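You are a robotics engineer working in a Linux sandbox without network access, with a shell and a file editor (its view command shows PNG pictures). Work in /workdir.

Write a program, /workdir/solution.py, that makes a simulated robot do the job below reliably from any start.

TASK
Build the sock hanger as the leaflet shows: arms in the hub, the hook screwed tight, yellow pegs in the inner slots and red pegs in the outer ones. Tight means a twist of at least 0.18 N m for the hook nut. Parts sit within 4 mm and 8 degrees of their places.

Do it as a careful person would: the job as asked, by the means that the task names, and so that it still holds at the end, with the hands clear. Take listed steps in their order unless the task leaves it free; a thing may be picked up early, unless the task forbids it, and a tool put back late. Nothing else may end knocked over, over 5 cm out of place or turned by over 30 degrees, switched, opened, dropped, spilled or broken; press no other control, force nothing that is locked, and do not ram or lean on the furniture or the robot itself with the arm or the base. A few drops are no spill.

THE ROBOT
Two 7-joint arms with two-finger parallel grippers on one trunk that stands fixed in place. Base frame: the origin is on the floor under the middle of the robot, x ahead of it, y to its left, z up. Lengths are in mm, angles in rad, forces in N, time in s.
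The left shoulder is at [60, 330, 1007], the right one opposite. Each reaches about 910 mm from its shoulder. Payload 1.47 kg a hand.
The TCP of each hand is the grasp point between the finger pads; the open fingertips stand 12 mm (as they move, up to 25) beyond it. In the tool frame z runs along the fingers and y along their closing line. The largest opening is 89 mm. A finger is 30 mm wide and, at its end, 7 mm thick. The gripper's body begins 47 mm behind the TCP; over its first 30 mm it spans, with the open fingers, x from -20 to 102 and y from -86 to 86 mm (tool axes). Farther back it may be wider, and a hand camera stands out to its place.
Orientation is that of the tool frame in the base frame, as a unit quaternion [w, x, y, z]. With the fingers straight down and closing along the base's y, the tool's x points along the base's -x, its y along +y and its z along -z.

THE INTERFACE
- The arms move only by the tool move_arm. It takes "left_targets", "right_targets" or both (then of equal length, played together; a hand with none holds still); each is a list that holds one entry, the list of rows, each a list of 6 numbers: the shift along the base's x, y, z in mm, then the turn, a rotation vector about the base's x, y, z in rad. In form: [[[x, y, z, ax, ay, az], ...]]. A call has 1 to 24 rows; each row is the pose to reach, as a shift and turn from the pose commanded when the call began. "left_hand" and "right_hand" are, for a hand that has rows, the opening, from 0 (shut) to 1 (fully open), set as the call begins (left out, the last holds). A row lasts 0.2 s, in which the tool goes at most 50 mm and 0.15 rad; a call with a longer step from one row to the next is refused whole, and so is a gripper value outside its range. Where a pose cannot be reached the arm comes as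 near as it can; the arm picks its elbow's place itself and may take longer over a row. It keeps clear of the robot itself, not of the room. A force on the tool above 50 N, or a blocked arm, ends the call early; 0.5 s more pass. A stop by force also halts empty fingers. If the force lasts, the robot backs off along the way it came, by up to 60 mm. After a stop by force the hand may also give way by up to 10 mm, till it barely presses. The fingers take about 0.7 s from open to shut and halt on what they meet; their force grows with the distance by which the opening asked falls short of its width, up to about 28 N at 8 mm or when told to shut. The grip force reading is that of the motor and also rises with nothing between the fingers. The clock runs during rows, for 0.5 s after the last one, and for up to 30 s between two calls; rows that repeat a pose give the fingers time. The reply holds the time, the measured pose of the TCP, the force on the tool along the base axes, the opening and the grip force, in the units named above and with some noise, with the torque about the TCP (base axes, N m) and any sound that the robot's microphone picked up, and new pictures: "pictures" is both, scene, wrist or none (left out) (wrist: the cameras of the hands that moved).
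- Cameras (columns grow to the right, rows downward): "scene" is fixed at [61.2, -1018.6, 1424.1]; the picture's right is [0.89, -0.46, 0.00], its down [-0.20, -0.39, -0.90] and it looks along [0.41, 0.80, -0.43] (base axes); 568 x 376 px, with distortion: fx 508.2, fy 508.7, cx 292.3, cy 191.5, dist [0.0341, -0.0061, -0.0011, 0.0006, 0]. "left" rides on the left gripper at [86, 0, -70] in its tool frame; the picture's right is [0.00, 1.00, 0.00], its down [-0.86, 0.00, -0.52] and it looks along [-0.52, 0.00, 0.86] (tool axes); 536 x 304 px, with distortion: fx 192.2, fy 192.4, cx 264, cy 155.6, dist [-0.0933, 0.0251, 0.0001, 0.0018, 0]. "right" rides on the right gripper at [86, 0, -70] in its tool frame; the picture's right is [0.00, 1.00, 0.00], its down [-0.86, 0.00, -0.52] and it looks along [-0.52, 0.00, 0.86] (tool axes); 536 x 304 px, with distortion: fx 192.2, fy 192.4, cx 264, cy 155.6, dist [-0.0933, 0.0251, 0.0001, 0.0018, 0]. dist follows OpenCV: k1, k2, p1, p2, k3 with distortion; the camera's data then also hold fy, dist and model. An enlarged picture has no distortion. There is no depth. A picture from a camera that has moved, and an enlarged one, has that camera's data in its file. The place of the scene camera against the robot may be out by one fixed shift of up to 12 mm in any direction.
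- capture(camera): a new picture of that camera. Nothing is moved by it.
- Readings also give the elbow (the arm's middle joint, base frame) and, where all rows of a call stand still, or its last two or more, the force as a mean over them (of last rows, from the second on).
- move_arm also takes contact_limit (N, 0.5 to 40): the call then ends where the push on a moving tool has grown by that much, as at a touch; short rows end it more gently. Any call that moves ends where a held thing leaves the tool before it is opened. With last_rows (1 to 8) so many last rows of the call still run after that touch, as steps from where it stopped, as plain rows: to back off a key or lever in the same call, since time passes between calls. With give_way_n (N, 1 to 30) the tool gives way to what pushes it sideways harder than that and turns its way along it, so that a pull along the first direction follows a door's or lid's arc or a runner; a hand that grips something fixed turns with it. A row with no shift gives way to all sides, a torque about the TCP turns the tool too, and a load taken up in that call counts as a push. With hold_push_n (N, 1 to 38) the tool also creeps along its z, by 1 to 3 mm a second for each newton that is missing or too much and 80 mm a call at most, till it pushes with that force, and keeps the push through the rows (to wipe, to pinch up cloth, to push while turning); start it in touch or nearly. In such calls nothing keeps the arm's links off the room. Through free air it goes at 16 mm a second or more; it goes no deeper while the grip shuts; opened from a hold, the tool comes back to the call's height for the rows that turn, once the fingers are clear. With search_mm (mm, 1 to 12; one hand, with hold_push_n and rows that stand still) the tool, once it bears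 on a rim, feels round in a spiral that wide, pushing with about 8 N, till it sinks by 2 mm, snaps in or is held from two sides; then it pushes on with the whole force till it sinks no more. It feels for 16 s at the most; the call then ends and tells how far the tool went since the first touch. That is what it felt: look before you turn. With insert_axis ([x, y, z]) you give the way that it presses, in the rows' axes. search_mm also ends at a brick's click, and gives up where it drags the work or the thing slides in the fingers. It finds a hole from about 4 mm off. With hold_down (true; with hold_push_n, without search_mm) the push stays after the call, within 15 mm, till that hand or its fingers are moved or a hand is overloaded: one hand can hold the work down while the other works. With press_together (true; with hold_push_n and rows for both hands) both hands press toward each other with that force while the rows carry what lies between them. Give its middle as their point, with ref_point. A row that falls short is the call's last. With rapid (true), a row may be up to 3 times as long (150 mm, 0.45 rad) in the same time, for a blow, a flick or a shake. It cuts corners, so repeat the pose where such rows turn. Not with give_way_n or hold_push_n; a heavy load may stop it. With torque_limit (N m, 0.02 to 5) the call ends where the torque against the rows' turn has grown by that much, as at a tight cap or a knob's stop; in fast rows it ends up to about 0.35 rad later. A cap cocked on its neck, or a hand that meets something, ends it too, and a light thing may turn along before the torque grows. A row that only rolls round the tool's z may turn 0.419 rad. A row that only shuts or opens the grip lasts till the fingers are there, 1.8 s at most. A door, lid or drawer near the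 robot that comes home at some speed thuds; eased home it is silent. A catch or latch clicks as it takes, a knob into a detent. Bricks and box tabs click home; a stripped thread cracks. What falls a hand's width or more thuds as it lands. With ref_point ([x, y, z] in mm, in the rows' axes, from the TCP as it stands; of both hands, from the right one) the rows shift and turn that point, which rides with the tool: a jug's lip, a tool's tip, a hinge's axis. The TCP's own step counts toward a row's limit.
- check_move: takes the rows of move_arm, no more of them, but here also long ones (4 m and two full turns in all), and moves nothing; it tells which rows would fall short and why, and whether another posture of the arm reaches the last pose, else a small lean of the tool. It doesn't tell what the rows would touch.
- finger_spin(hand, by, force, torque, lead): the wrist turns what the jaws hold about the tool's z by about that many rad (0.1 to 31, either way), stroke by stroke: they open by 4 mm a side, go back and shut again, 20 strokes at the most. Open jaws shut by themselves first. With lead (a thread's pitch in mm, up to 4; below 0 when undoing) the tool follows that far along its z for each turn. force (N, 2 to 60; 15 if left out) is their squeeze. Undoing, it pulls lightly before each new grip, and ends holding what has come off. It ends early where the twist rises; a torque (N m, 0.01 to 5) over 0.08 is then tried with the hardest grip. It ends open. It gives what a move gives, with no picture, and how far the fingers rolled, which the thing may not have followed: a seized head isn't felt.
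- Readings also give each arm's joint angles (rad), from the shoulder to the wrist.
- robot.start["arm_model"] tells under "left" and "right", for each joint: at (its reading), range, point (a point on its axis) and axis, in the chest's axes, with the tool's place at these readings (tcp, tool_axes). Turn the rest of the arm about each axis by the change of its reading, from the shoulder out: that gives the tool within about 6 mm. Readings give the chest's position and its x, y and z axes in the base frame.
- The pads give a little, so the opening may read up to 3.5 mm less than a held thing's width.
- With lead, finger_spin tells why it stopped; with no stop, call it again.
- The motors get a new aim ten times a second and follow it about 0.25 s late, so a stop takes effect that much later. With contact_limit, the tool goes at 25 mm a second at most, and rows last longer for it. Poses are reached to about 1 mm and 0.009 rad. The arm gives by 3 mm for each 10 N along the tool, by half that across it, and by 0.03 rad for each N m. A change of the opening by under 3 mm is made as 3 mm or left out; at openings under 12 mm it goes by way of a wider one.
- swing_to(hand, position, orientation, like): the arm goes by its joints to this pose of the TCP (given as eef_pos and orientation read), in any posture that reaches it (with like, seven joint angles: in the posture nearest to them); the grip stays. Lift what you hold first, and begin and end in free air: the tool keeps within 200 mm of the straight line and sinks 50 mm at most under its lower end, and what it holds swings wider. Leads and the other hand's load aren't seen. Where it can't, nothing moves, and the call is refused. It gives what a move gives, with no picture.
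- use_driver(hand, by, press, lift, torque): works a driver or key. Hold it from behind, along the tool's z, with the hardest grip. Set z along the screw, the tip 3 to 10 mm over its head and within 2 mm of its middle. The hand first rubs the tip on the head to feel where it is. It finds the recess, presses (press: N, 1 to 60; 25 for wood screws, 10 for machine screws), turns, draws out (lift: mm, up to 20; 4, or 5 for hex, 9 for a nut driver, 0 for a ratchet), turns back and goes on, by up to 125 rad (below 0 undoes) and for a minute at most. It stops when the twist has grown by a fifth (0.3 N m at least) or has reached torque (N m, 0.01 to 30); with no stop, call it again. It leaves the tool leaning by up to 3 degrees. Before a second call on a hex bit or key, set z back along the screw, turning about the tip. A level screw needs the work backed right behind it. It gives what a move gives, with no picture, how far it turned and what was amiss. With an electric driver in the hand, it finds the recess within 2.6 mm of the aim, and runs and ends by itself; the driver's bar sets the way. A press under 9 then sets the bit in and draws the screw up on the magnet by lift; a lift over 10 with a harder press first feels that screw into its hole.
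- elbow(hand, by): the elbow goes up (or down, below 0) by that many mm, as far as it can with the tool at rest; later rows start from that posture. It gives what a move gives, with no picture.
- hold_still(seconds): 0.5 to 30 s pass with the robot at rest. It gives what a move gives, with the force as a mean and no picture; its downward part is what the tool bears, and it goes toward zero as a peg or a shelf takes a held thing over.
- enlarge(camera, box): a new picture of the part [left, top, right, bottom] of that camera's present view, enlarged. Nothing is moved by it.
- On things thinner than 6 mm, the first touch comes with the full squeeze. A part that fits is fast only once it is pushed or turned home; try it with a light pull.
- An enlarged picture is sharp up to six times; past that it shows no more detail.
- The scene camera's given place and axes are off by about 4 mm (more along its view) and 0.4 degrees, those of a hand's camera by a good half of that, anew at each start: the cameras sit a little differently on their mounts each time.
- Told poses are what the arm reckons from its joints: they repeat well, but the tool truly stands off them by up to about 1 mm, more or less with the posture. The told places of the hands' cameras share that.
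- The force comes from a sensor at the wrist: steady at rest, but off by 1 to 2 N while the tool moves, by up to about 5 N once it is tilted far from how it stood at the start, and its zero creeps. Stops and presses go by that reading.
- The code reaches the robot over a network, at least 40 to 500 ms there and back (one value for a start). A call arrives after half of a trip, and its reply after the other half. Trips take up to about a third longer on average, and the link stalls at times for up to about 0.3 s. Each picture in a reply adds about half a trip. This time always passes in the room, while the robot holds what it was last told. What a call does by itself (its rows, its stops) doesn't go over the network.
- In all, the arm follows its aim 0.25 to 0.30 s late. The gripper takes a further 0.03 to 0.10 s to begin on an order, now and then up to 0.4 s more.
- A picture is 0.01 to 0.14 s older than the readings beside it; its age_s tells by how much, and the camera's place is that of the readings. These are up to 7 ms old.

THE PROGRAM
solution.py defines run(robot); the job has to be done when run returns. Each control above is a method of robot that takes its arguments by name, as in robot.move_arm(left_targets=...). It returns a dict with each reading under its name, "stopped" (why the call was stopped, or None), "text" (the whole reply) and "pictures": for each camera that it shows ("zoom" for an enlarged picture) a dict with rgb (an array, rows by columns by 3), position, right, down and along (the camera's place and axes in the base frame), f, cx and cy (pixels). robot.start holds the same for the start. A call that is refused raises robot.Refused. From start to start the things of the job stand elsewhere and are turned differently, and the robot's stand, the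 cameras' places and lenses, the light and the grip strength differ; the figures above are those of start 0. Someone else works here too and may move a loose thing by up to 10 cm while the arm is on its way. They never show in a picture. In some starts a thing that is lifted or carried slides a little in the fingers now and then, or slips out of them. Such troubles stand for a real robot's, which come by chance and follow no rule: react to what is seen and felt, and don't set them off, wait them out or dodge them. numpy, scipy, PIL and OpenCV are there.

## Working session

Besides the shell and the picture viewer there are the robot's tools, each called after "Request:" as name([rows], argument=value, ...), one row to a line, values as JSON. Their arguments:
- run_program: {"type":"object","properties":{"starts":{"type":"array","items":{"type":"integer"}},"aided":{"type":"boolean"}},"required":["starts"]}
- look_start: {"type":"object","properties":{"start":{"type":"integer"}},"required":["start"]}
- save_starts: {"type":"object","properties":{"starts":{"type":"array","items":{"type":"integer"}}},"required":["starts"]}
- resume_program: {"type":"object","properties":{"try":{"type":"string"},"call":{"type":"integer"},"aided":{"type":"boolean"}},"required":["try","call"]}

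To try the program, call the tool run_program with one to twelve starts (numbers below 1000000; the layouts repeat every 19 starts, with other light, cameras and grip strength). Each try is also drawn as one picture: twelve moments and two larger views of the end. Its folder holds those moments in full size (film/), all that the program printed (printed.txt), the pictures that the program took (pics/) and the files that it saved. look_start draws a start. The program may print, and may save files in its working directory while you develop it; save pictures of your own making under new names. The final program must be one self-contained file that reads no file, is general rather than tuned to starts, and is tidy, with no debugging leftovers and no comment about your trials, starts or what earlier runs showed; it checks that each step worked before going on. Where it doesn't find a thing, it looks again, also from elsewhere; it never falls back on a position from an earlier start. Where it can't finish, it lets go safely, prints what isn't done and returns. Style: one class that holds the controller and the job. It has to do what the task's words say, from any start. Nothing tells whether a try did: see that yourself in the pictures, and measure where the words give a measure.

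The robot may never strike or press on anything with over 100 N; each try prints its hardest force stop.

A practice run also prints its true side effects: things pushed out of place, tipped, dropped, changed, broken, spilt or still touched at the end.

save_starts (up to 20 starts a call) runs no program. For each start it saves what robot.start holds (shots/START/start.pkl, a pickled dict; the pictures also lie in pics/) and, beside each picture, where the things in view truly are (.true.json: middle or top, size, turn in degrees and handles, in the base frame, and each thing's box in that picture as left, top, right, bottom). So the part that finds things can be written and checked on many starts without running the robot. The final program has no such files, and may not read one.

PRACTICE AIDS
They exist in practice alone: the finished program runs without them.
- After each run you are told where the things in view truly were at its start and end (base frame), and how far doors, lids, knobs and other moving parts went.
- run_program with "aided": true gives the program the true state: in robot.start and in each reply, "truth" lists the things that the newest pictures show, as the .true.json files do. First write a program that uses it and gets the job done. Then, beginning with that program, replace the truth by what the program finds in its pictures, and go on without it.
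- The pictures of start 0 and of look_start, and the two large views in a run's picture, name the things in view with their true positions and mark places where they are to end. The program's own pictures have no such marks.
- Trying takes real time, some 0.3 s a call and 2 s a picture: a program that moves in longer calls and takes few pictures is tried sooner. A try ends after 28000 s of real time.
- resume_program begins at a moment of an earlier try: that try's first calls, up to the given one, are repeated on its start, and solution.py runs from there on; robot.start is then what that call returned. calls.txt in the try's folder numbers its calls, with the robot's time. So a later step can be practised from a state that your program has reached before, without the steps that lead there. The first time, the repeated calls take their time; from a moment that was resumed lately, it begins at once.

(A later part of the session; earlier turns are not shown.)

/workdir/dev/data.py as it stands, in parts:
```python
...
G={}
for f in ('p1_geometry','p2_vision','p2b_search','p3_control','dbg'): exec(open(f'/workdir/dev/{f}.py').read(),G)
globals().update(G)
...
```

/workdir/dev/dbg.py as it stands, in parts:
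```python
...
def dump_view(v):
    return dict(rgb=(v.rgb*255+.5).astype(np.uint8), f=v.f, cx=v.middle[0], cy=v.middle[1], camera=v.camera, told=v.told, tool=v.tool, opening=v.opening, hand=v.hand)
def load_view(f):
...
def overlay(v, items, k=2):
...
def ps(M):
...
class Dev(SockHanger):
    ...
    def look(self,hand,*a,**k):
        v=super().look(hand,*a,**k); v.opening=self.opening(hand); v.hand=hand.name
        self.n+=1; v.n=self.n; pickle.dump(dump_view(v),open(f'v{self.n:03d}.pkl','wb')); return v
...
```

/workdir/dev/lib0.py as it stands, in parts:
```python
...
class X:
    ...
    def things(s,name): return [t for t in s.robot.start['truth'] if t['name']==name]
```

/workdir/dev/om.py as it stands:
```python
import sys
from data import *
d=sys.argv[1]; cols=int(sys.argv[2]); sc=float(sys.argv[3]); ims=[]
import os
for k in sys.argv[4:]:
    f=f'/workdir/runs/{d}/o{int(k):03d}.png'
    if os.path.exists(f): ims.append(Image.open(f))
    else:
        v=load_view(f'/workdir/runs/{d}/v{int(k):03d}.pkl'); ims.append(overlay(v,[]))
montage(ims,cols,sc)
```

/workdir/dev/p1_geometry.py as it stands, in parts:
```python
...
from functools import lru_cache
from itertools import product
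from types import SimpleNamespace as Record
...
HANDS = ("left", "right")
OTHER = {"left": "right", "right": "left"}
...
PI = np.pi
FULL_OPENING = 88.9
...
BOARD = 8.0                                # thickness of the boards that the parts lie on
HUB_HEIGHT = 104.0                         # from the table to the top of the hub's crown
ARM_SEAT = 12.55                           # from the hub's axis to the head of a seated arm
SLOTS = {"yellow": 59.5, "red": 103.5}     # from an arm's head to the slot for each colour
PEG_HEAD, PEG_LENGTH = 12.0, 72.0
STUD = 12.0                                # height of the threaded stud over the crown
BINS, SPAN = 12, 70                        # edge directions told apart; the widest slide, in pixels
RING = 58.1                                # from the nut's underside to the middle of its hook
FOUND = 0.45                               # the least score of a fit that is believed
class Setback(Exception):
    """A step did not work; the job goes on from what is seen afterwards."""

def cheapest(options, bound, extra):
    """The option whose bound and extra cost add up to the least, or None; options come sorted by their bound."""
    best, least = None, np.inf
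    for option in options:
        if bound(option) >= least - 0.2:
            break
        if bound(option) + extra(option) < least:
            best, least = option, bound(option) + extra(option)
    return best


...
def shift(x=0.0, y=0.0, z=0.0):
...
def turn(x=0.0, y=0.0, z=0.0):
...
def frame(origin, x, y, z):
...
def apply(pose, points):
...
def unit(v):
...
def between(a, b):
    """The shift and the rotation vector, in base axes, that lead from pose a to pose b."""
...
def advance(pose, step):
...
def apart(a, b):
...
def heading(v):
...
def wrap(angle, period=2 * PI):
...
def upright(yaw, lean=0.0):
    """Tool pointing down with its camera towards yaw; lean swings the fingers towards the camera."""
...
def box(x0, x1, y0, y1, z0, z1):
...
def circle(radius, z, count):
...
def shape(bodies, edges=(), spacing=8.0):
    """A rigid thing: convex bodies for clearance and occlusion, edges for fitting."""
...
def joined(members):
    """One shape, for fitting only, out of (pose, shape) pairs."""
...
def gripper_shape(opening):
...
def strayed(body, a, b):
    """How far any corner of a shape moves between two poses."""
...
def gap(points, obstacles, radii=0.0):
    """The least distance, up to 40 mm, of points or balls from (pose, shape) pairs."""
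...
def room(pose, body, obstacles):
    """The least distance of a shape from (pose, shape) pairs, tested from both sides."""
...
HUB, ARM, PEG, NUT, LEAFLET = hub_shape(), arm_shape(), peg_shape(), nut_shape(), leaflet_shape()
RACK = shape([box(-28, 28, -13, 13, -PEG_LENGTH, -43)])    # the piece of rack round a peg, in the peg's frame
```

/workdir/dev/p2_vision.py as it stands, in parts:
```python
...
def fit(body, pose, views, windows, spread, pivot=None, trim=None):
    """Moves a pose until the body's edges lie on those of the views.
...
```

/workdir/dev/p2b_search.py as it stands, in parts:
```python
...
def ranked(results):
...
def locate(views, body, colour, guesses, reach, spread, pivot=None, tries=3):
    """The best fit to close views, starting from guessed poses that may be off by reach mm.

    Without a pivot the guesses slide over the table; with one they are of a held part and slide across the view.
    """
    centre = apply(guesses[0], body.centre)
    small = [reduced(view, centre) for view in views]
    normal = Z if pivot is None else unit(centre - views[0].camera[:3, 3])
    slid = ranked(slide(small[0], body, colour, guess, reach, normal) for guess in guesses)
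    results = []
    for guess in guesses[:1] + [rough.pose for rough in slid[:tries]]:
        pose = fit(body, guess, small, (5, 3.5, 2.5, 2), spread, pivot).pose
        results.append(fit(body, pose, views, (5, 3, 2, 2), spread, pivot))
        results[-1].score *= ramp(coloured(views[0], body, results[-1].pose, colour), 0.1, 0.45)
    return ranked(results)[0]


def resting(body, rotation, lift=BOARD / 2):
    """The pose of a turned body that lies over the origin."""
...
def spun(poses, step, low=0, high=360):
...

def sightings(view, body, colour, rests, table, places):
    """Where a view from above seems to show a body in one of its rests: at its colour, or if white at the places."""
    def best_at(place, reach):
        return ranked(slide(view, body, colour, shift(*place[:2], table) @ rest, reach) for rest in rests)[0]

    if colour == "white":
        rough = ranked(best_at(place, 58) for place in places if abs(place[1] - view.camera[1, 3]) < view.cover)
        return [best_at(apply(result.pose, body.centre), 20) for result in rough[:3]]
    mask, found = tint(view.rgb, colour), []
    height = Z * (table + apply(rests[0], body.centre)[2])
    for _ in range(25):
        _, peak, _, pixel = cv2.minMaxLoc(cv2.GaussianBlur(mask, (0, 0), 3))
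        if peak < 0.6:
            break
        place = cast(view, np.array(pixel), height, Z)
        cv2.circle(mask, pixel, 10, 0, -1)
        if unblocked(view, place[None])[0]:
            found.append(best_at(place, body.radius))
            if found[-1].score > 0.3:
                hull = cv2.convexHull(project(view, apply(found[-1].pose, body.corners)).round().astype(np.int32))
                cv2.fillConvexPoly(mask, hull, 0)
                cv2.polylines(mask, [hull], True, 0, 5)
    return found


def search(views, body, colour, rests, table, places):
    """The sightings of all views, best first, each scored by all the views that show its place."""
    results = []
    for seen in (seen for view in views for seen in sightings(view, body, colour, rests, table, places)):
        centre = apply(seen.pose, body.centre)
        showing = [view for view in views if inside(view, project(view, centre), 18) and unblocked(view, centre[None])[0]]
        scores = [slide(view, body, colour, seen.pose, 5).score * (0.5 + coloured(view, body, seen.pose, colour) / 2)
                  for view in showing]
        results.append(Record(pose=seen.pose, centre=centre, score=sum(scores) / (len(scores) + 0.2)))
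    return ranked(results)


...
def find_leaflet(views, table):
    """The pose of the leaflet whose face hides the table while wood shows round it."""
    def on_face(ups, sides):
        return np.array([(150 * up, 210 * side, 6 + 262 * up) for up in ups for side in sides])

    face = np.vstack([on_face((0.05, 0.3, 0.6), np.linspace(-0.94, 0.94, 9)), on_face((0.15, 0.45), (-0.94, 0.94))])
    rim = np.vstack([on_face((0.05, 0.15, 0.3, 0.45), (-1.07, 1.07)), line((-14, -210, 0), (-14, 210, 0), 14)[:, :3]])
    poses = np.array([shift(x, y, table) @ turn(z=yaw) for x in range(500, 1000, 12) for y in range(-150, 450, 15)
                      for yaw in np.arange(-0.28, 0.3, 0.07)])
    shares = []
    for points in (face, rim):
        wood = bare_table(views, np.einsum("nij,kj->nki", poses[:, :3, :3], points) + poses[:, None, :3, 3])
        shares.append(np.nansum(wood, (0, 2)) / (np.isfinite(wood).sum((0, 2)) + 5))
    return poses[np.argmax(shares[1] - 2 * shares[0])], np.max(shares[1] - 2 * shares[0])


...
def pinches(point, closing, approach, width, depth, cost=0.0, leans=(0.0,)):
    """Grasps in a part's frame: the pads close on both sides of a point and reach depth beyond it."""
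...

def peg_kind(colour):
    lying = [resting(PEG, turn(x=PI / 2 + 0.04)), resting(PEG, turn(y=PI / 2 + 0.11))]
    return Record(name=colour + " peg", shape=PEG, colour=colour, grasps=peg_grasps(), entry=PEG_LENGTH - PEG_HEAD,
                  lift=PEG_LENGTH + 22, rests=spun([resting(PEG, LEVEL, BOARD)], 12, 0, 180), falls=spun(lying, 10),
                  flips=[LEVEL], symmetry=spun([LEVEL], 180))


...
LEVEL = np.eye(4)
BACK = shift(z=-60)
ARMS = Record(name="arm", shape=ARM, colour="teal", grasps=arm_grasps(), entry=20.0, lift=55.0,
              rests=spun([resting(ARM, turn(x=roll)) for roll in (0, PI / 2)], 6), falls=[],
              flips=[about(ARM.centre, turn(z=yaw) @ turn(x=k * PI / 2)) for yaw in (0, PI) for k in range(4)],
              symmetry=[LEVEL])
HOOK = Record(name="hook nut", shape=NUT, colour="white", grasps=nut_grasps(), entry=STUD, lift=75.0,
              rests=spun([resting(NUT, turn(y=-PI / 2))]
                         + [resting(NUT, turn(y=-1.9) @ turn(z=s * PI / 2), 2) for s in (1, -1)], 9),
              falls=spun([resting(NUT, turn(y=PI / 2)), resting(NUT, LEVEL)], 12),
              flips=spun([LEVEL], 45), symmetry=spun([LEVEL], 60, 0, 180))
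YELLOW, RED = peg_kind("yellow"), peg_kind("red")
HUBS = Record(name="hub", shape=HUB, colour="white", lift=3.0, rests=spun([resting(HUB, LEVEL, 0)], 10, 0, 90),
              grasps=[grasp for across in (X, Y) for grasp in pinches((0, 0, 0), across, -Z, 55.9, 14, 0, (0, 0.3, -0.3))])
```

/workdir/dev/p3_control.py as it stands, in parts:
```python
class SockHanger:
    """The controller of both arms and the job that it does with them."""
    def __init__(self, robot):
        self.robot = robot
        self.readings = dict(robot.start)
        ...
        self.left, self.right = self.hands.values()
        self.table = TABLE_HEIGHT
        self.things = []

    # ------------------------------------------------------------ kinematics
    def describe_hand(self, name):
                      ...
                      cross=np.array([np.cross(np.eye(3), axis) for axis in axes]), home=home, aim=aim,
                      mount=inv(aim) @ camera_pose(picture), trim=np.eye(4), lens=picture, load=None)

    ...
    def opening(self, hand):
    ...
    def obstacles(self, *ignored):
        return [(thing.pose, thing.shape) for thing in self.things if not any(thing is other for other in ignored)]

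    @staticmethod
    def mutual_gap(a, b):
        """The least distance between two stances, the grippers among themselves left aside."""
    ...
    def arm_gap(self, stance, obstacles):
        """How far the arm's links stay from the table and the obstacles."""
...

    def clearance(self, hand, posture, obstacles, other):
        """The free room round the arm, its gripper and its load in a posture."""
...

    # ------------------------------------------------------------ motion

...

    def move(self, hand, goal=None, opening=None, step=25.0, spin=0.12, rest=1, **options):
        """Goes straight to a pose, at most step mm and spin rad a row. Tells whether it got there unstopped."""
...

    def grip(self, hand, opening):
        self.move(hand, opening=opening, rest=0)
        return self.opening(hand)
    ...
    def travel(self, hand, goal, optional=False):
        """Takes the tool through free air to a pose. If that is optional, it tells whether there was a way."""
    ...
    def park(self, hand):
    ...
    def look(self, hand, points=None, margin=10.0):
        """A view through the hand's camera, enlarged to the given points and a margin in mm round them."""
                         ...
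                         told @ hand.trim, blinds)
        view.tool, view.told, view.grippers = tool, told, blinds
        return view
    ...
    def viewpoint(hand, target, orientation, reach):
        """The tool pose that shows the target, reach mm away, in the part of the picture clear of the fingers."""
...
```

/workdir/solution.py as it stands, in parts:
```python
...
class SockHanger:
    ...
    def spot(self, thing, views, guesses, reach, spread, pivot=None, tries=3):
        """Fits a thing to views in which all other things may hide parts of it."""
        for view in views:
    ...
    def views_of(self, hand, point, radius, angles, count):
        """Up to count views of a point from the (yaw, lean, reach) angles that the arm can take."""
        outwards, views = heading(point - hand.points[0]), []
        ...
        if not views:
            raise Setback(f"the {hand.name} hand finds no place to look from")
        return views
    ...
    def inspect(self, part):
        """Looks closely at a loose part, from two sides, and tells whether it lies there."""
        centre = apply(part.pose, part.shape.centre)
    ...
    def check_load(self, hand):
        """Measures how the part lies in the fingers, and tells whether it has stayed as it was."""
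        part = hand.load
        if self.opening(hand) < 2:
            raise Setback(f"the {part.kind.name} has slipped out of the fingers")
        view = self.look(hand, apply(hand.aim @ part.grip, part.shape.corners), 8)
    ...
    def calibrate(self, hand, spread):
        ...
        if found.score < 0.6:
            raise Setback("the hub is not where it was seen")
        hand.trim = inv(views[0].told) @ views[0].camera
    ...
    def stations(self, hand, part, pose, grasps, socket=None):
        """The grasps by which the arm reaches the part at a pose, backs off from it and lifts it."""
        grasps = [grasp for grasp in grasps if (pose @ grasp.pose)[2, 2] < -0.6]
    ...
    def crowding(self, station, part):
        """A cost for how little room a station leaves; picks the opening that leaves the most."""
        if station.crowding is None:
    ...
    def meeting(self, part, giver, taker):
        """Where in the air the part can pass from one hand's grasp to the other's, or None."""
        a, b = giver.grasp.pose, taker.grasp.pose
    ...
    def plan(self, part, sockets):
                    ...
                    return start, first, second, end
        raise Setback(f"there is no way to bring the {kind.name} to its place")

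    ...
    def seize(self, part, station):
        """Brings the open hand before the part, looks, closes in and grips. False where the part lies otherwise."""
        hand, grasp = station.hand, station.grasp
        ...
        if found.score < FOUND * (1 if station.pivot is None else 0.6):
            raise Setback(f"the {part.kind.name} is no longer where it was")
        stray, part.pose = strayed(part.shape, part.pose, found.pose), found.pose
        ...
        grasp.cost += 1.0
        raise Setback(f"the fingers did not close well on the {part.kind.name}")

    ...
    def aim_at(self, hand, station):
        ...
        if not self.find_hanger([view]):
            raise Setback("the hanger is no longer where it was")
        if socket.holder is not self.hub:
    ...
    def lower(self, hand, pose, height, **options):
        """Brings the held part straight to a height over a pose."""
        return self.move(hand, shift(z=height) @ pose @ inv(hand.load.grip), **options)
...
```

View /tmp/m.png

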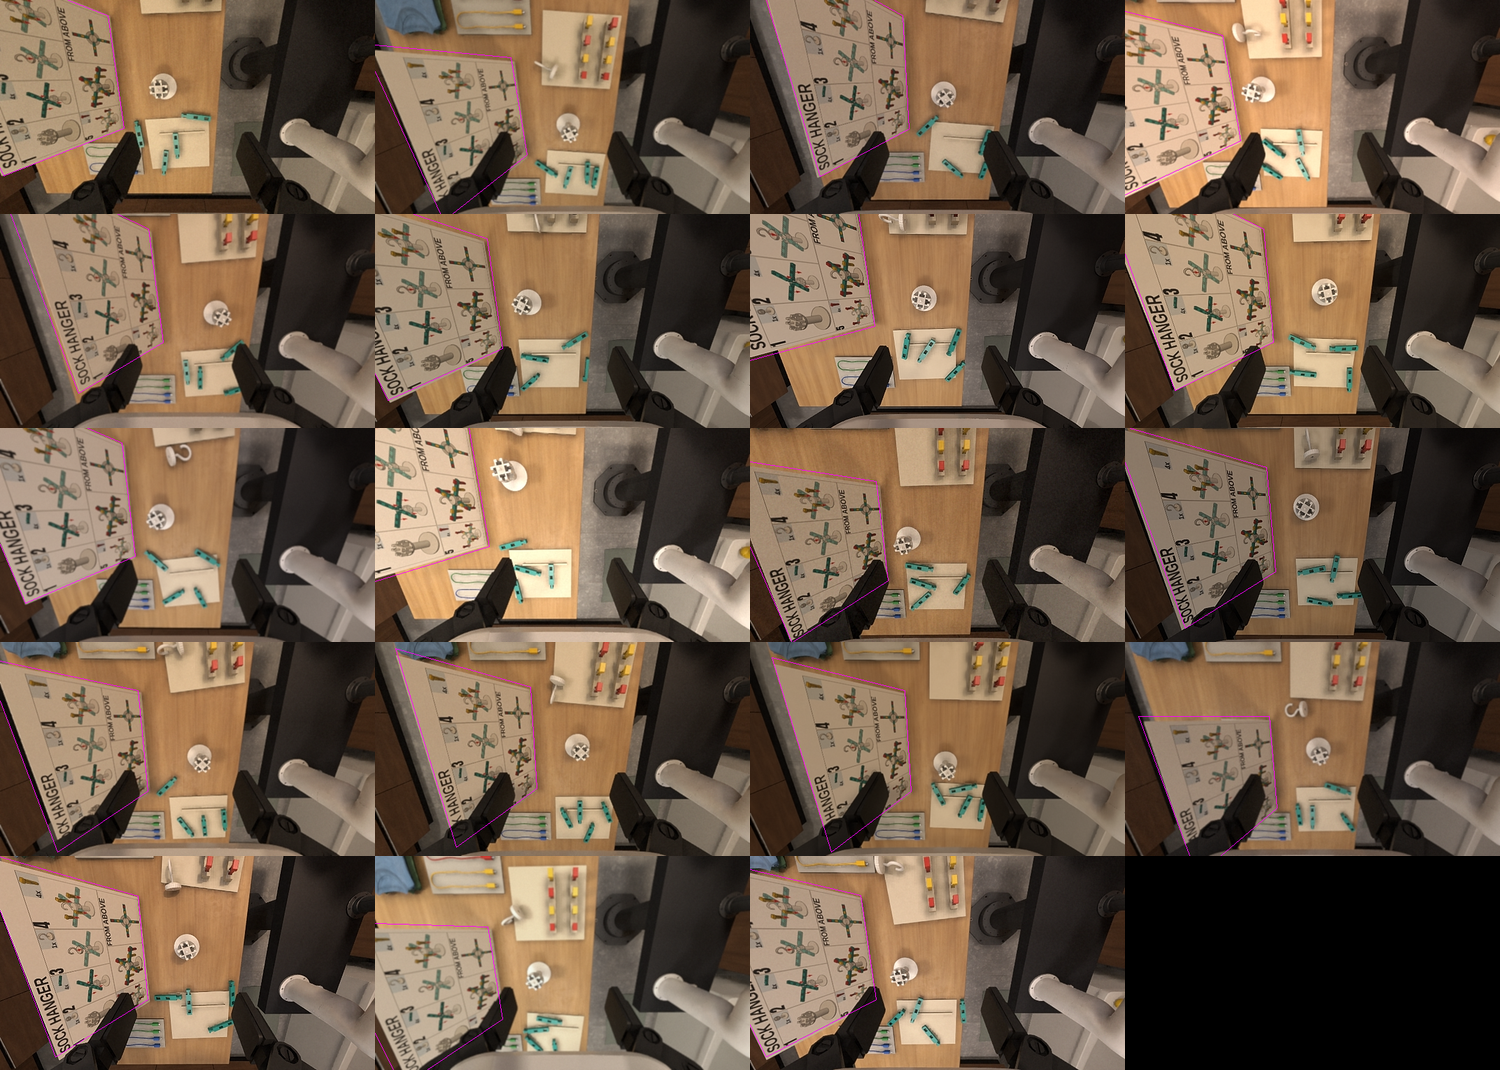

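```bash
cd /workdir && python - <<'E'
s=open('dev/p3_control.py').read()
a=s.index('    def move(self'); b=s.index('    def grip(')
s=s[:a]+'''    def follow(self, hand, way, opening=None, step=25.0, spin=0.12, rest=1, **options):
        """Shifts and turns the tool, at most step mm and spin rad a row. Tells whether it went unstopped."""
        if opening is not None:
            options[hand.name + "_hand"] = float(np.clip(opening / FULL_OPENING, 0, 1))
        count = int(max(norm(way[:3]) / step, norm(way[3:]) / spin)) + 1
        strides = np.array([np.divide(way, count)] * count + [np.zeros(6)] * rest)
        for first in range(0, len(strides), 24):
            rows = np.cumsum(strides[first:first + 24], axis=0)
            if self.call("move_arm", **{hand.name + "_targets": [rows.tolist()]}, **options)["stopped"]:
                hand.aim = self.pose(hand)
                return False
            hand.aim = advance(hand.aim, rows[-1])
        return True

    def move(self, hand, goal, **options):
        return self.follow(hand, between(hand.aim, goal), **options)

    def force(self, hand):
        return np.array(self.readings[hand.name + "_contact_force"])

    def twist(self, hand):
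        return self.readings[hand.name + "_wrist_torque"][2]

    def press(self, hand, push, zero):
        """Leans on what the hand holds, straight down with that force, and gives way to the sides."""
        for _ in range(12):
            excess = self.force(hand) - zero - push * Z
            if norm(excess) < 1 + push / 15:
                break
            self.follow(hand, np.r_[np.clip(excess * (0.35, 0.35, 0.5), -7, 7), 0, 0, 0], step=4)

'''+s[b:]
s=s.replace("self.move(hand, opening=opening, rest=0)","self.follow(hand, np.zeros(6), opening, rest=0)")
s=s.replace('''        self.things = []
''','''        self.leaflet = Record(kind=None, shape=LEAFLET, pose=None)
        self.hub = Record(kind=HUBS, shape=HUB, pose=None)
        self.things = [self.leaflet, self.hub]
        self.sockets = [Record(kind=ARMS, holder=self.hub, place=seat, part=None) for seat in SEATS]
        self.stud = Record(kind=HOOK, holder=self.hub, place=shift(z=THREAD), part=None)
        self.sockets.append(self.stud)
        self.wide_views, self.misses, self.scans = [], [], 0
        self.tight = self.finished = False
''')
s=s.replace("for thing in self.things if not any(thing is other for other in ignored)]","for thing in self.things\n                if thing.pose is not None and not among(thing, ignored)]")
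s=s.replace("trim=np.eye(4), lens=picture, load=None)","trim=np.eye(4), calibrated=False, lens=picture, load=None)")
s=s.replace("view.tool, view.told, view.grippers = tool, told, blinds","view.hand, view.tool, view.told, view.grippers = hand, tool, told, blinds")
open('dev/p3_control.py','w').write(s)

s=open('dev/p1_geometry.py').read()
s=s.replace("from itertools import product","from itertools import permutations, product")
s=s.replace('''def cheapest(''','''def among(thing, things):
    return any(thing is other for other in things)


def cheapest(''')
s=s.replace('''BINS, SPAN''','''THREAD, CLAMPED, PITCH = 8.0, 2.0, 2.0     # the nut's height over the crown as it catches and when down; its pitch
TIGHT, PUSH = 0.30, 32.0                   # the twist aimed at, in N m, and the push that keeps the hub still, in N
BINS, SPAN''')
open('dev/p1_geometry.py','w').write(s)

s=open('dev/p2b_search.py').read()
s=s.replace("BACK = shift(z=-60)\n","BACK = shift(z=-60)\nSEATS = spun([shift(ARM_SEAT)], 90)\n")
s=s.replace("entry=STUD, lift=75.0","entry=STUD - THREAD, lift=70.0")
a=s.index('HUBS = ')
s=s[:a]+'''HUBS = Record(name="hub", shape=HUB, colour="white", grasps=hub_grasps(), lift=2.5,
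              rests=spun([resting(HUB, LEVEL, 0)], 10, 0, 90))
STEPS = ARMS, HOOK, YELLOW, RED
PLACES = list(product(range(310, 830, 100), range(-500, 760, 100)))
'''
s=s.replace('''def peg_kind(''','''def hub_grasps():
    crown = [grasp for across in (X, Y) for grasp in pinches((0, 0, 0), across, -Z, 55.9, 14, 0, (0, 0.3, -0.3))]
    return crown + [grasp for across in (X, Y) for grasp in pinches((0, 0, STUD), across, -Z, 8, 10, 3, (0, 0.3))]


def peg_kind(''')
s=s.replace('''        rough = ranked(best_at(place, 58) for place in places if abs(place[1] - view.camera[1, 3]) < view.cover)''','''        rough = ranked(best_at(place, 58) for place in PLACES if abs(place[1] - view.camera[1, 3]) < 130)''')
s=s.replace("def sightings(view, body, colour, rests, table, places):","def sightings(view, body, colour, rests, table):").replace("or if white at the places","or if white anywhere")
s=s.replace("def search(views, body, colour, rests, table, places):","def search(views, body, colour, rests, table):").replace("sightings(view, body, colour, rests, table, places))","sightings(view, body, colour, rests, table))")
s=s.replace('''    return ranked(results)


def bare_table''','''    distinct = []
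    for result in ranked(results):
        if all(norm(result.centre - other.centre) > 22 for other in distinct):
            distinct.append(result)
    return distinct


def bare_table''')
s=s.replace("return poses[np.argmax(shares[1] - 2 * shares[0])], np.max(shares[1] - 2 * shares[0])","scores = shares[1] - 2 * shares[0]\n    return Record(pose=poses[scores.argmax()], score=scores.max())")
open('dev/p2b_search.py','w').write(s)
s=open('dev/dbg.py').read()
s=s.replace("hand=v.hand)","hand=v.hand.name, blinds=[(p,b is not None and getattr(b,'tag',None)) for p,b in []], other=v.grippers[1][0])").replace("; v.hand=hand.name","")
s=s.replace(", blinds=[(p,b is not None and getattr(b,'tag',None)) for p,b in []]","")
open('dev/dbg.py','w').write(s)
E
cat > dev/p4_job.py <<'E'
    def views_of(self, hand, point, radius, angles, count):
        """Up to count views of a point from the (yaw, lean, reach) angles that the arm can take."""
        outwards, views = heading(point - hand.points[0]), []
        self.park(self.hands[OTHER[hand.name]])
        for yaw, lean, reach in angles:
            goal = self.viewpoint(hand, point, upright(outwards + yaw, lean), reach)
            if len(views) < count and self.travel(hand, goal, optional=True):
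                views.append(self.look(hand, point[None], radius))
        if not views:
            raise Setback(f"the {hand.name} hand finds no place to look from")
        return views

    def nearer_hand(self, point):
        return min(self.hands.values(), key=lambda hand: norm(point - hand.points[0]) + 400 * bool(hand.load))

    def spot(self, thing, views, guesses, reach, spread, pivot=None, tries=3):
        """Fits a thing to views in which all other things may hide parts of it."""
        for view in views:
            view.blinds = view.grippers + self.obstacles(thing)
        return locate(views, thing.shape, thing.kind.colour, guesses, reach, spread, pivot, tries)

    def inspect(self, part):
        """Looks closely at a loose part, from two sides, and tells whether it lies there."""
        centre = apply(part.pose, part.shape.centre)
        angles = [(0.8, -0.15, 190), (-0.8, -0.15, 190), (0, 0.7, 210), (1.6, -0.1, 190), (-1.6, -0.1, 190),
                  (0.7, 0.7, 230), (-0.7, 0.7, 230), (0, 0.3, 260), (0, 0.75, 280), (0, 0.8, 350)]
        views = self.views_of(self.nearer_hand(centre), centre, part.shape.radius + 20, angles, 2)
        flips = [part.pose @ flip for flip in part.kind.flips]
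        found = self.spot(part, views, flips, 22, (10, 10, 8, 0.2, 0.2, 0.2), tries=len(flips))
        if found.score > FOUND:
            part.pose = found.pose
        return found.score > FOUND

    def check_load(self, hand):
        """Measures how the part lies in the fingers, and tells whether it has stayed as it was."""
        part = hand.load
        if self.opening(hand) < 2:
            raise Setback(f"the {part.kind.name} has slipped out of the fingers")
        view = self.look(hand, apply(hand.aim @ part.grip, part.shape.corners), 10)
        pivot = view.tool @ shift(z=18)
        before = view.tool @ part.grip
        found = self.spot(part, [view], [before], 3, (1.5, 0.4, 1.5, 0.01, 0.02, 0.01), pivot)
        if found.score < 0.62:
            slips = [pivot @ shift(z=z) @ turn(y=pitch) @ inv(pivot) @ before
                     for z in (-3, 0, 3, 6) for pitch in np.arange(-0.6, 0.61, 0.06)]
            slid = self.spot(part, [view], slips, 12, (3, 0.6, 3, 0.02, 0.1, 0.02), pivot, 6)
            found = slid if slid.score > found.score + 0.06 else found
        if found.score < 0.3:
            self.put_down(hand)
            raise Setback(f"the {part.kind.name} was not seen in the fingers")
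        part.pose, part.grip = found.pose, inv(view.tool) @ found.pose
        return strayed(part.shape, before, found.pose) < 4

    # ------------------------------------------------------------ the hanger and the table

    def mounted(self):
        return [socket.part for socket in self.sockets if socket.part]

    def loose(self, kind):
        return [thing for thing in self.things if thing.kind is kind and not among(thing, self.mounted())]

    def empty(self, kind):
        return [socket for socket in self.sockets if socket.kind is kind and not socket.part]

    def forget(self, parts):
        self.things = [thing for thing in self.things if not among(thing, parts)]

    def note_hanger(self, pose):
        """Notes a new place of the hub on the table, and with it of all that is mounted on it."""
        pose = shift(*pose[:2, 3], self.table + HUB_HEIGHT) @ turn(z=heading(pose[:3, 0]))
        for part in self.mounted():
            part.pose = pose @ inv(self.hub.pose) @ part.pose
        self.hub.pose = pose

    def find_hanger(self, views, reach=8, turns=(0,)):
        """Fits the hub with its arms and pegs to views, and tells whether it was found."""
        members = [self.hub] + [part for part in self.mounted() if part.kind is not HOOK]
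        body = joined([(inv(self.hub.pose) @ thing.pose, thing.shape) for thing in members])
        for view in views:
            view.blinds = view.grippers + self.obstacles(*members)
        guesses = [self.hub.pose @ turn(z=yaw) for yaw in turns]
        found = locate(views, body, None, guesses, reach, (4, 4, 0.7, 0.002, 0.002, 0.06), tries=min(len(turns), 4))
        if found.score > FOUND:
            self.note_hanger(found.pose)
        return found.score > FOUND

    def view_hanger(self, count=1):
        """Views of the whole hanger from above, if it stands about where it is thought to; else none."""
        centre = apply(self.hub.pose, (0, 0, -20))
        angles = [(0.6, 0, 330), (-0.6, 0, 330), (0, 0.3, 330), (0, 0.7, 340), (0.6, 0.7, 340), (0, 0.85, 400)]
        views = self.views_of(self.nearer_hand(centre), centre, 125, angles, count)
        turns = np.radians(np.arange(0, 360 if self.mounted() else 90, 6))
        return views if self.find_hanger(views) or self.find_hanger(views, 40, turns) else []

    def calibrate(self, hand):
        """Views of the hub from many sides give the camera's true place on the hand, and the table's height."""
        angles = [(0, 0.27, 230), (1.5, -0.15, 190), (1.5, 0.6, 190), (0, -0.2, 170), (-1.5, 0.6, 190),
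                  (-1.5, -0.15, 190), (0, 0.7, 190), (0.8, 0.7, 240), (-0.8, 0.7, 240), (0, 0.9, 280)]
        views = self.views_of(hand, apply(self.hub.pose, (0, 0, -25)), 68, angles, 6)
        second = self.hands[OTHER[hand.name]].calibrated
        first = self.spot(self.hub, views[:1], [self.hub.pose], 20, (8, 8, 2, 0.005, 0.005, 0.1))
        spread = (1, 1, 0.5, 0.002, 0.002, 0.01) if second else (5, 5, 3, 0.002, 0.002, 0.1)
        found = fit(HUB, self.hub.pose if second else first.pose, views, (18, 14, 10, 7, 5, 3, 2, 2), spread,
                    trim=(2, 2, 2, 0.005, 0.005, 0.005))
        if found.score < 0.6:
            raise Setback("the hub is not where it was seen")
        hand.trim, hand.calibrated = inv(views[0].told) @ views[0].camera, True
        if not second:
            self.table = found.pose[2, 3] - HUB_HEIGHT
            self.note_hanger(found.pose)

    def scan(self):
        """Enlarged views of the table strip by strip, from other places each time; notes wide views on the way."""
        aside, lean = ((0, 0.27), (55, 0.45), (-55, 0.1))[self.scans % 3]
        self.scans += 1
        close, self.wide_views = [], []
        for hand, strips in ((self.right, (-410, -270, -130)), (self.left, (0, 150, 300, 450, 600))):
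            self.park(self.hands[OTHER[hand.name]])
            for y in np.add(strips, aside):
                height, yaw = self.table + 20, np.copysign(PI / 2, y - hand.points[0, 1])
                if self.travel(hand, self.viewpoint(hand, (530, y, height), upright(yaw, lean), 480), optional=True):
                    close.append(self.look(hand, box(200, 860, y - 170, y + 170, height, height), 0))
                    if -200 < y < 370:
                        self.wide_views.append(self.look(hand))
        return close

    def survey(self):
        """Looks over the whole table for the leaflet, the hanger and the parts that are still to be mounted."""
        views = self.scan()
        leaflet = find_leaflet(self.wide_views, self.table)
        if leaflet.score > 0.5:
            self.leaflet.pose = leaflet.pose
        if self.leaflet.pose is None:
            raise Setback("the leaflet is not found")
        if self.hub.pose is None or not self.view_hanger():
            for view in views:
                view.blinds = view.grippers + [(self.leaflet.pose, LEAFLET)]
            for lead in search(views, HUB, HUBS.colour, HUBS.rests, self.table)[:4]:
                self.note_hanger(lead.pose)
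                if self.view_hanger():
                    break
            else:
                raise Setback("the hub is not found")
        for hand in self.hands.values():
            if not hand.calibrated:
                self.calibrate(hand)
        held = [hand.load for hand in self.hands.values()]
        self.forget([part for kind in STEPS for part in self.loose(kind) if not among(part, held)])
        for view in views:
            view.camera, view.blinds = view.told @ view.hand.trim, view.grippers + self.obstacles(*self.racks())
        for kind in STEPS:
            self.note_parts(kind, views)

    def racks(self):
        return [thing for thing in self.things if thing.shape is RACK]

    def note_parts(self, kind, views):
        """Takes the likeliest sightings for the missing parts of a kind; places where none was found count less."""
        missing = (1 if kind is HOOK else 4) - sum(thing.kind is kind for thing in self.things)
        rests = kind.rests + kind.falls * (self.scans > 1)
        leads = search(views, kind.shape, kind.colour, rests, self.table) if missing else []
        for lead in leads:
            lead.score *= 0.6 ** sum(other is kind and norm(lead.centre - centre) < 25 for other, centre in self.misses)
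        for lead in ranked(leads)[:missing]:
            self.things.append(Record(kind=kind, shape=kind.shape, pose=lead.pose, setbacks=0))
            if kind.shape is PEG and lead.pose[2, 2] > 0.9 and self.scans == 1:
                self.things.append(Record(kind=None, shape=RACK, pose=lead.pose))

    # ------------------------------------------------------------ planning

    def stations(self, hand, part, pose, grasps, socket=None):
        """The grasps by which the arm reaches the part at a pose, backs off from it and lifts it."""
        grasps = [grasp for grasp in grasps if (pose @ grasp.pose)[2, 2] < -0.6]
        tools = np.reshape([pose @ grasp.pose for grasp in grasps], (-1, 4, 4))
        postures, strains = self.postures(hand, np.stack([tools, tools @ BACK, shift(z=part.kind.lift) @ tools], 1))
        return [Record(hand=hand, grasp=grasp, pose=pose, tool=tool, postures=q, socket=socket, crowding=None,
                       pivot=None, cost=strain.sum() + 3 * (1 + tool[2, 2]) + grasp.cost * (1 if socket else 0.2))
                for grasp, tool, q, strain in zip(grasps, tools, postures.reshape(-1, 3, 7), strains.reshape(-1, 3))
                if strain.sum() < np.inf and np.ptp(q, axis=0).max() < 1]

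    def crowding(self, station, part):
        """A cost for how little room a station leaves; picks the opening that leaves the most."""
        if station.crowding is None:
            obstacles, tool = self.obstacles(part), station.tool
            floor = np.clip(apply(station.pose, part.shape.corners)[:, 2].min(), self.table, self.table + BOARD)
            choices = []
            for slack in (20, 13, 8, 4.5):
                gripper = gripper_shape(round(station.grasp.width + slack))
                heights = apply(tool, gripper.skin)[:, 2] - floor
                over_floor = np.where(gripper.skin[:, 2] > -20, 3 * heights + 3, heights - 15).min()
                choices.append((min(room(tool, gripper, obstacles), over_floor, slack / 2), slack))
            least, slack = max(choices)
            station.opening = station.grasp.width + slack
            gripper = gripper_shape(round(station.opening))
            for step in (tool @ BACK, shift(z=part.kind.lift / 2) @ tool, shift(z=part.kind.lift) @ tool):
                least = min(least, room(step, gripper, obstacles))
            least = min([least] + [self.arm_gap(self.stance(station.hand, q), obstacles) - 10 for q in station.postures])
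            station.crowding = max(0, 8 - least) ** 2 / 8 if least > 0.8 else np.inf
        return station.crowding

    def direct(self, part, starts, ends):
        """The cheapest pair of stations that have the same hand and grasp, or None."""
        def bound(pair):
            return pair[0].cost + pair[1].cost

        pairs = [(a, b) for a, b in product(starts, ends) if a.hand is b.hand and a.grasp is b.grasp]
        return cheapest(sorted(pairs, key=bound), bound, lambda pair: sum(self.crowding(end, part) for end in pair))

    def meeting(self, part, giver, taker):
        """Where in the air the part can pass from one hand's grasp to the other's, or None."""
        a, b = giver.grasp.pose, taker.grasp.pose
        shapes = [gripper_shape(round(side.grasp.width + 20)) for side in (giver, taker)]
        passes = [(a, b), (a @ shift(z=-25), b), (a, b @ shift(z=-25)), (a @ BACK, b), (a, b @ BACK)]
        if a[:3, 2] @ b[:3, 2] > 0.5 or any(room(p, shapes[0], [(q, shapes[1])]) < 9 for p, q in passes):
            return None
        across = unit(a[:3, 2] - b[:3, 2])
        down = a[:3, 2] + b[:3, 2] - 0.01 * (a[:3, 0] + a[:3, 1])
        down = unit(down - across * (down @ across))
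        local = frame((a[:3, 3] + b[:3, 3]) / 2, across, np.cross(down, across), down)
        options = list(product((-150, 0, 150), (170, 260), (0, 0.5, -0.5), (0, 0.6, -0.6, 1.2, -1.2)))
        poses = np.array([shift(self.hub.pose[0, 3], y, self.table + z) @ upright(yaw - giver.hand.side * PI / 2)
                          @ turn(x=roll) for y, z, yaw, roll in options]) @ inv(local)
        costs, sides = np.abs(options) @ (0.001, 0.004, 0.4, 0.4), []
        for side in (giver, taker):
            tools = poses @ side.grasp.pose
            postures, strains = self.postures(side.hand, np.stack([tools, tools @ BACK], 1))
            sides.append(postures.reshape(-1, 2, 7))
            costs += strains.reshape(-1, 2).sum(1) + np.where(np.ptp(sides[-1], axis=1).max(1) < 1, 0, np.inf)
        obstacles = self.obstacles(part)
        for k in np.argsort(costs)[:min(40, np.isfinite(costs).sum())]:
            stances = [[self.stance(side.hand, q, side.grasp.width + 20) for q in postures[k]]
                       for side, postures in zip((giver, taker), sides)]
            if (room(poses[k], part.shape, obstacles) > 22
                    and all(self.mutual_gap(p, q) > 22 for p, q in product(*stances))
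                    and all(self.free_room(stance, obstacles) > 22 for stance in stances[0] + stances[1])):
                return Record(pose=poses[k], hand=taker.hand, grasp=taker.grasp, opening=taker.grasp.width + 20,
                              pivot=poses[k] @ shift(*part.shape.centre), cost=costs[k])
        return None

    def plan(self, part):
        """The cheapest way of a part into an empty socket: a first station, any hand-overs and a last station."""
        kind, holder = part.kind, self.holder(part)
        grasps = {name: kind.grasps for name in HANDS}
        if holder:
            held = Record(pose=inv(part.grip), width=self.opening(holder), cost=0.0)
            starts = [Record(hand=holder, grasp=held, cost=0.0, crowding=0.0)]
            grasps[holder.name] = kind.grasps + [held]
        else:
            starts = [s for hand in self.hands.values() for s in self.stations(hand, part, part.pose, kind.grasps)]
        ends = [end for hand, socket, twist in product(self.hands.values(), self.empty(kind), kind.symmetry)
                for end in self.stations(hand, part, socket.holder.pose @ socket.place @ twist, grasps[hand.name], socket)]
        direct = self.direct(part, starts, ends)
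        if direct:
            return direct
        starts, ends = self.roomy(part, starts), self.roomy(part, ends)
        pairs = sorted(product(starts, ends), key=lambda pair: sum(end.cost + end.crowding for end in pair))
        for start, end in pairs:
            meeting = start.hand is not end.hand and self.meeting(part, start, end)
            if meeting:
                return start, meeting, end
        for start, end in [pair for pair in pairs if pair[0].hand is pair[1].hand][:12]:
            for grasp in sorted(kind.grasps, key=lambda grasp: grasp.cost):
                middle = Record(hand=self.hands[OTHER[start.hand.name]], grasp=grasp)
                first = self.meeting(part, start, middle)
                second = first and self.meeting(part, middle, end)
                if second:
                    return start, first, second, end
        return None

    def roomy(self, part, stations):
        """Of the stations with room enough, the cheapest for each hand and grasp."""
        chosen = {}
        for station in sorted(stations, key=lambda station: station.cost):
            key = station.hand.name, id(station.grasp)
            if key not in chosen and self.crowding(station, part) < np.inf:
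                chosen[key] = station
        return list(chosen.values())

    def holder(self, part):
        return next((hand for hand in self.hands.values() if hand.load is part), None)

    def awkwardness(self, places):
        """For each place of the hub: how far the arms would have to stretch, and how near other things would be."""
        def stretch(points):
            reach = np.array([norm(points - hand.points[0, :2], axis=-1) for hand in self.hands.values()])
            return (np.maximum(reach - 650, 0) / 60) ** 2 + (np.maximum(300 - reach, 0) / 40) ** 2

        cost = 6 * stretch(places).min(0)
        for kind, radius in ((ARMS, 60), (YELLOW, ARM_SEAT + SLOTS["yellow"]), (RED, ARM_SEAT + SLOTS["red"])):
            parts = np.reshape([apply(part.pose, part.shape.centre)[:2] for part in self.loose(kind)], (-1, 2))
            orders = np.array(list(permutations(range(4), len(parts))), int)
            for yaw in (0, PI / 6, PI / 3):
                slots = np.array([apply(turn(z=yaw + k * PI / 2), radius * X)[:2] for k in range(4)])
                both = stretch(parts)[:, None, :, None] + stretch(places[:, None] + slots)[:, :, None]
                cost += both.min(0)[:, np.arange(len(parts)), orders].sum(2).min(1) / 3
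        for kind, wanted in zip(STEPS, (140, 140, 190, 190)):
            for part in self.loose(kind):
                cost += (np.maximum(wanted - norm(places - apply(part.pose, part.shape.centre)[:2], axis=1), 0) / 25) ** 2
        ahead = -apply(inv(self.leaflet.pose), np.c_[places, np.zeros(len(places))])[:, 0]
        return cost + (np.maximum(150 - ahead, 0) / 25) ** 2

    def better_place(self):
        """A place to which the hub can slide over bare table and where the work is easier, or None."""
        here = self.hub.pose[:2, 3]
        places = here + np.array(list(product(range(-240, 241, 15), repeat=2)))
        gains = self.awkwardness(here[None]) - self.awkwardness(places) - norm(places - here, axis=1) / 150
        rim = np.vstack([circle(r, 0, 24)[:, :2] for r in (35, 68)])
        for place in places[np.argsort(-gains)[:(gains > 1.0).sum()]]:
            path = np.linspace(here, place, int(norm(place - here) / 25) + 2)[1:]
            points = (path[:, None] + np.where(norm(rim, axis=1) > 50, 0.85, 1)[:, None] * rim).reshape(-1, 2)
            points = np.vstack([points, place + rim])
            points = np.c_[points, np.full(len(points), self.table)][norm(points - here, axis=1) > 72]
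            wood = np.nan_to_num(bare_table(self.wide_views, points[None])[:, 0]).max(0)
            if (wood < 0.5).sum() <= 1:
                return shift(*(place - here)) @ self.hub.pose
        return None

    # ------------------------------------------------------------ handling

    def seize(self, part, station):
        """Brings the open hand before the part, looks, closes in and grips. False where the part lies otherwise."""
        hand, grasp = station.hand, station.grasp
        sure = FOUND if station.pivot is None else 0.6 * FOUND
        self.grip(hand, station.opening)
        self.travel(hand, part.pose @ grasp.pose @ BACK)
        view = self.look(hand, apply(part.pose, part.shape.corners), 12)
        found = self.spot(part, [view], [part.pose], 8, (3, 3, 1, 0.02, 0.02, 0.04), station.pivot)
        if found.score < sure:
            raise Setback(f"the {part.kind.name} is no longer where it was")
        stray, part.pose = strayed(part.shape, part.pose, found.pose), found.pose
        if stray > 6:
            return False
        goal = part.pose @ grasp.pose
        if self.move(hand, goal @ shift(z=-35), contact_limit=6, rest=0):
            self.move(hand, goal, step=3, contact_limit=5)
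        if apart(hand.aim, goal)[0] < 4 and abs(self.grip(hand, 0) - grasp.width) < 3.5:
            view = self.look(hand, apply(part.pose, part.shape.corners), 8)
            found = self.spot(part, [view], [part.pose], 3, (1.5, 1.5, 1.5, 0.04, 0.02, 0.04), view.tool @ shift(z=18))
            if found.score > sure:
                hand.load, part.pose, part.grip = part, found.pose, inv(view.tool) @ found.pose
                return True
        self.release(hand, station.opening)
        grasp.cost += 1.0
        raise Setback(f"the fingers did not close well on the {part.kind.name}")

    def release(self, hand, opening):
        hand.load = None
        self.grip(hand, opening)
        self.move(hand, hand.aim @ BACK, contact_limit=10, rest=0)

    def take(self, part, station):
        hand, part.origin = station.hand, apply(part.pose, part.shape.centre)
        self.park(self.hands[OTHER[hand.name]])
        if self.seize(part, station):
            if not self.move(hand, shift(z=part.kind.lift) @ hand.aim, contact_limit=12):
                self.release(hand, station.opening)
                raise Setback(f"the {part.kind.name} did not come along")
            self.check_load(hand)

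    def put_down(self, hand):
        """Sets the held part down, gently, where it was taken from."""
        part = hand.load
        lowest = apply(part.pose, part.shape.corners)[:, 2].min()
        over = np.r_[(part.origin - apply(part.pose, part.shape.centre))[:2], self.table + 90 - lowest]
        for goal in (shift(*over) @ hand.aim, shift(*part.origin[:2], self.table + 170) @ upright(0)):
            if self.travel(hand, goal, optional=True):
                break
        self.move(hand, shift(z=self.table - hand.aim[2, 3]) @ hand.aim, step=4, contact_limit=4)
        self.release(hand, self.opening(hand) + 12)

    def hand_over(self, part, meeting):
        giver = self.holder(part)
        self.park(meeting.hand)
        self.travel(giver, meeting.pose @ inv(part.grip))
        if not self.check_load(giver):
            return
        grip, giver.load = part.grip, None
        try:
            self.seize(part, meeting)
        finally:
            if not meeting.hand.load:
                part.grip, giver.load = grip, part
        if meeting.hand.load:
            self.release(giver, self.opening(giver) + 20)
            self.park(giver)
            self.check_load(meeting.hand)

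    def lower(self, hand, pose, height, **options):
        """Brings the held part straight to a height over a pose."""
        return self.move(hand, shift(z=height) @ pose @ inv(hand.load.grip), **options)

    def sight(self, hand, socket):
        """Looks at the hanger from where the hand is; gives the view if the hanger was found, else None."""
        view = self.look(hand, apply(socket.holder.pose, socket.holder.shape.corners), 15)
        if not self.find_hanger([view]):
            return None
        if socket.holder is not self.hub:
            arm = socket.holder
            found = self.spot(arm, [view], [arm.pose], 3, (0.7, 0.7, 0.7, 0.005, 0.01, 0.02), arm.pose, 1)
            arm.pose = found.pose if found.score > FOUND else arm.pose
        return view

    def enters(self, hand, pose):
        """Lowers the held part to its pose in the hanger, feeling for a miss. Tells whether it went in."""
        kind = hand.load.kind
        self.lower(hand, pose, kind.entry + 4, contact_limit=5, rest=2)
        zero = self.force(hand)[2]
        if kind is HOOK:
            self.lower(hand, pose, -3, step=1.5, contact_limit=5, rest=2)
            self.move(hand, shift(z=4) @ self.pose(hand), step=2, rest=2)
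            caught = self.force(hand)[2] < zero - 1.2
            self.move(hand, shift(z=-3.5) @ hand.aim, step=2)
            return caught
        if not self.lower(hand, pose, kind.entry - 7, step=2, contact_limit=4, rest=2) or self.force(hand)[2] > zero + 1.2:
            return False
        self.lower(hand, pose, -1, step=3, contact_limit=4)
        return (hand.load.pose - pose)[2, 3] < 0.2 * kind.entry

    def insert(self, part, station):
        hand, kind, socket = station.hand, part.kind, station.socket
        twist = inv(socket.holder.pose @ socket.place) @ station.pose
        self.park(self.hands[OTHER[hand.name]])
        self.travel(hand, shift(z=kind.lift) @ station.pose @ inv(part.grip))
        if not self.check_load(hand):
            return
        for aside in (0, 0, 1.5, -1.5, 3, -3):
            self.lower(hand, socket.holder.pose @ socket.place @ twist, kind.entry + 14, contact_limit=5)
            if not self.check_load(hand):
                return
            if not self.sight(hand, socket):
                break
            pose = socket.holder.pose @ socket.place @ twist
            if self.enters(hand, shift(*aside * hand.aim[:3, 0]) @ pose) and self.sight(hand, socket):
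                if apart(pose, socket.holder.pose @ socket.place @ twist)[0] < 5:
                    self.release(hand, station.opening)
                    return self.confirm(hand, part, socket, twist)
            if not self.move(hand, shift(z=(pose - part.pose)[2, 3] + kind.entry + 14) @ hand.aim, contact_limit=10):
                break
        self.move(hand, shift(z=40) @ hand.aim, contact_limit=10)
        raise Setback(f"the {kind.name} did not go into its place")

    def confirm(self, hand, part, socket, twist):
        """Looks whether the part that was let go sits in the socket, and notes it as mounted if so."""
        view = self.sight(hand, socket)
        part.pose = socket.holder.pose @ socket.place @ twist
        view = view and self.look(hand, apply(part.pose, part.shape.corners), 15)
        found = view and self.spot(part, [view], [part.pose], 4, (1.5, 1.5, 2.5, 0.03, 0.03, 0.05))
        if found and found.score > 0.8 * FOUND:
            part.pose = found.pose
            if self.note_mounted(part):
                return
        raise Setback(f"the {part.kind.name} does not sit in its place")

    def note_mounted(self, part):
        """Notes the part as mounted if it lies at the place of an empty socket, and tells whether it does."""
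        for socket in self.empty(part.kind):
            local = inv(socket.holder.pose @ socket.place) @ part.pose
            square = part.kind is HOOK or min(apart(twist, local)[1] for twist in part.kind.symmetry) < 0.15
            if norm(local[:3, 3]) < 3.5 and local[2, 2] > 0.99 and square:
                socket.part = part
                if part.kind is ARMS:
                    self.sockets += [Record(kind=kind, holder=part, place=shift(SLOTS[kind.colour], 0, PEG_HEAD), part=None)
                                     for kind in (YELLOW, RED)]
                return True
        return False

    # ------------------------------------------------------------ the job

    def make_room(self):
        """Slides the bare hub to where both arms can work on it, if it does not stand well."""
        goal = self.better_place()
        if goal is None or not self.view_hanger():
            return
        starts, ends = ([station for hand in self.hands.values() for station in self.stations(hand, self.hub, pose, HUBS.grasps)]
                        for pose in (self.hub.pose, goal))
        route = self.direct(self.hub, starts, ends)
        if route:
            hand = route[0].hand
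            self.park(self.hands[OTHER[hand.name]])
            if self.seize(self.hub, route[0]):
                start = self.hub.pose
                if self.lower(hand, start, HUBS.lift, step=2):
                    self.lower(hand, goal, HUBS.lift, contact_limit=6)
                self.move(hand, shift(z=start[2, 3] - self.hub.pose[2, 3]) @ hand.aim, step=2, contact_limit=4)
                self.release(hand, route[0].opening)
            self.note_hanger(self.hub.pose)
            if not self.view_hanger():
                raise Setback("the hub is not where it was put")

    def next_part(self, kind):
        """The part in a hand, else a loose one seen from near just now: first those that would be hardest later."""
        def turn_of(part):
            centre = apply(part.pose, part.shape.centre)
            return part.setbacks, norm(centre - self.hub.pose[:3, 3]) if kind is ARMS else -norm(centre - self.left.points[0])

        parts = sorted(self.loose(kind), key=turn_of)
        part = next((part for part in parts if self.holder(part)), None)
        if part is None and len(parts) == len(self.empty(kind)):
            if self.inspect(parts[0]):
                return parts[0]
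            self.misses.append((kind, apply(parts[0].pose, kind.shape.centre)))
            self.forget(parts[:1])
        if part is None:
            raise Setback(f"the {kind.name} has to be looked for")
        return part

    def mount(self, kind):
        """Brings one part of a kind to its place."""
        part = self.next_part(kind)
        if not self.holder(part) and self.note_mounted(part):
            return
        part.setbacks += 1
        for _ in range(10):
            steps, holder = self.plan(part), self.holder(part)
            if not steps:
                if holder:
                    self.put_down(holder)
                raise Setback(f"there is no way to bring the {kind.name} to its place")
            if not holder:
                self.take(part, steps[0])
            elif len(steps) > 2:
                self.hand_over(part, steps[1])
            else:
                self.insert(part, steps[1])
            if among(part, self.mounted()):
                return
        raise Setback(f"the {kind.name} does not keep still")

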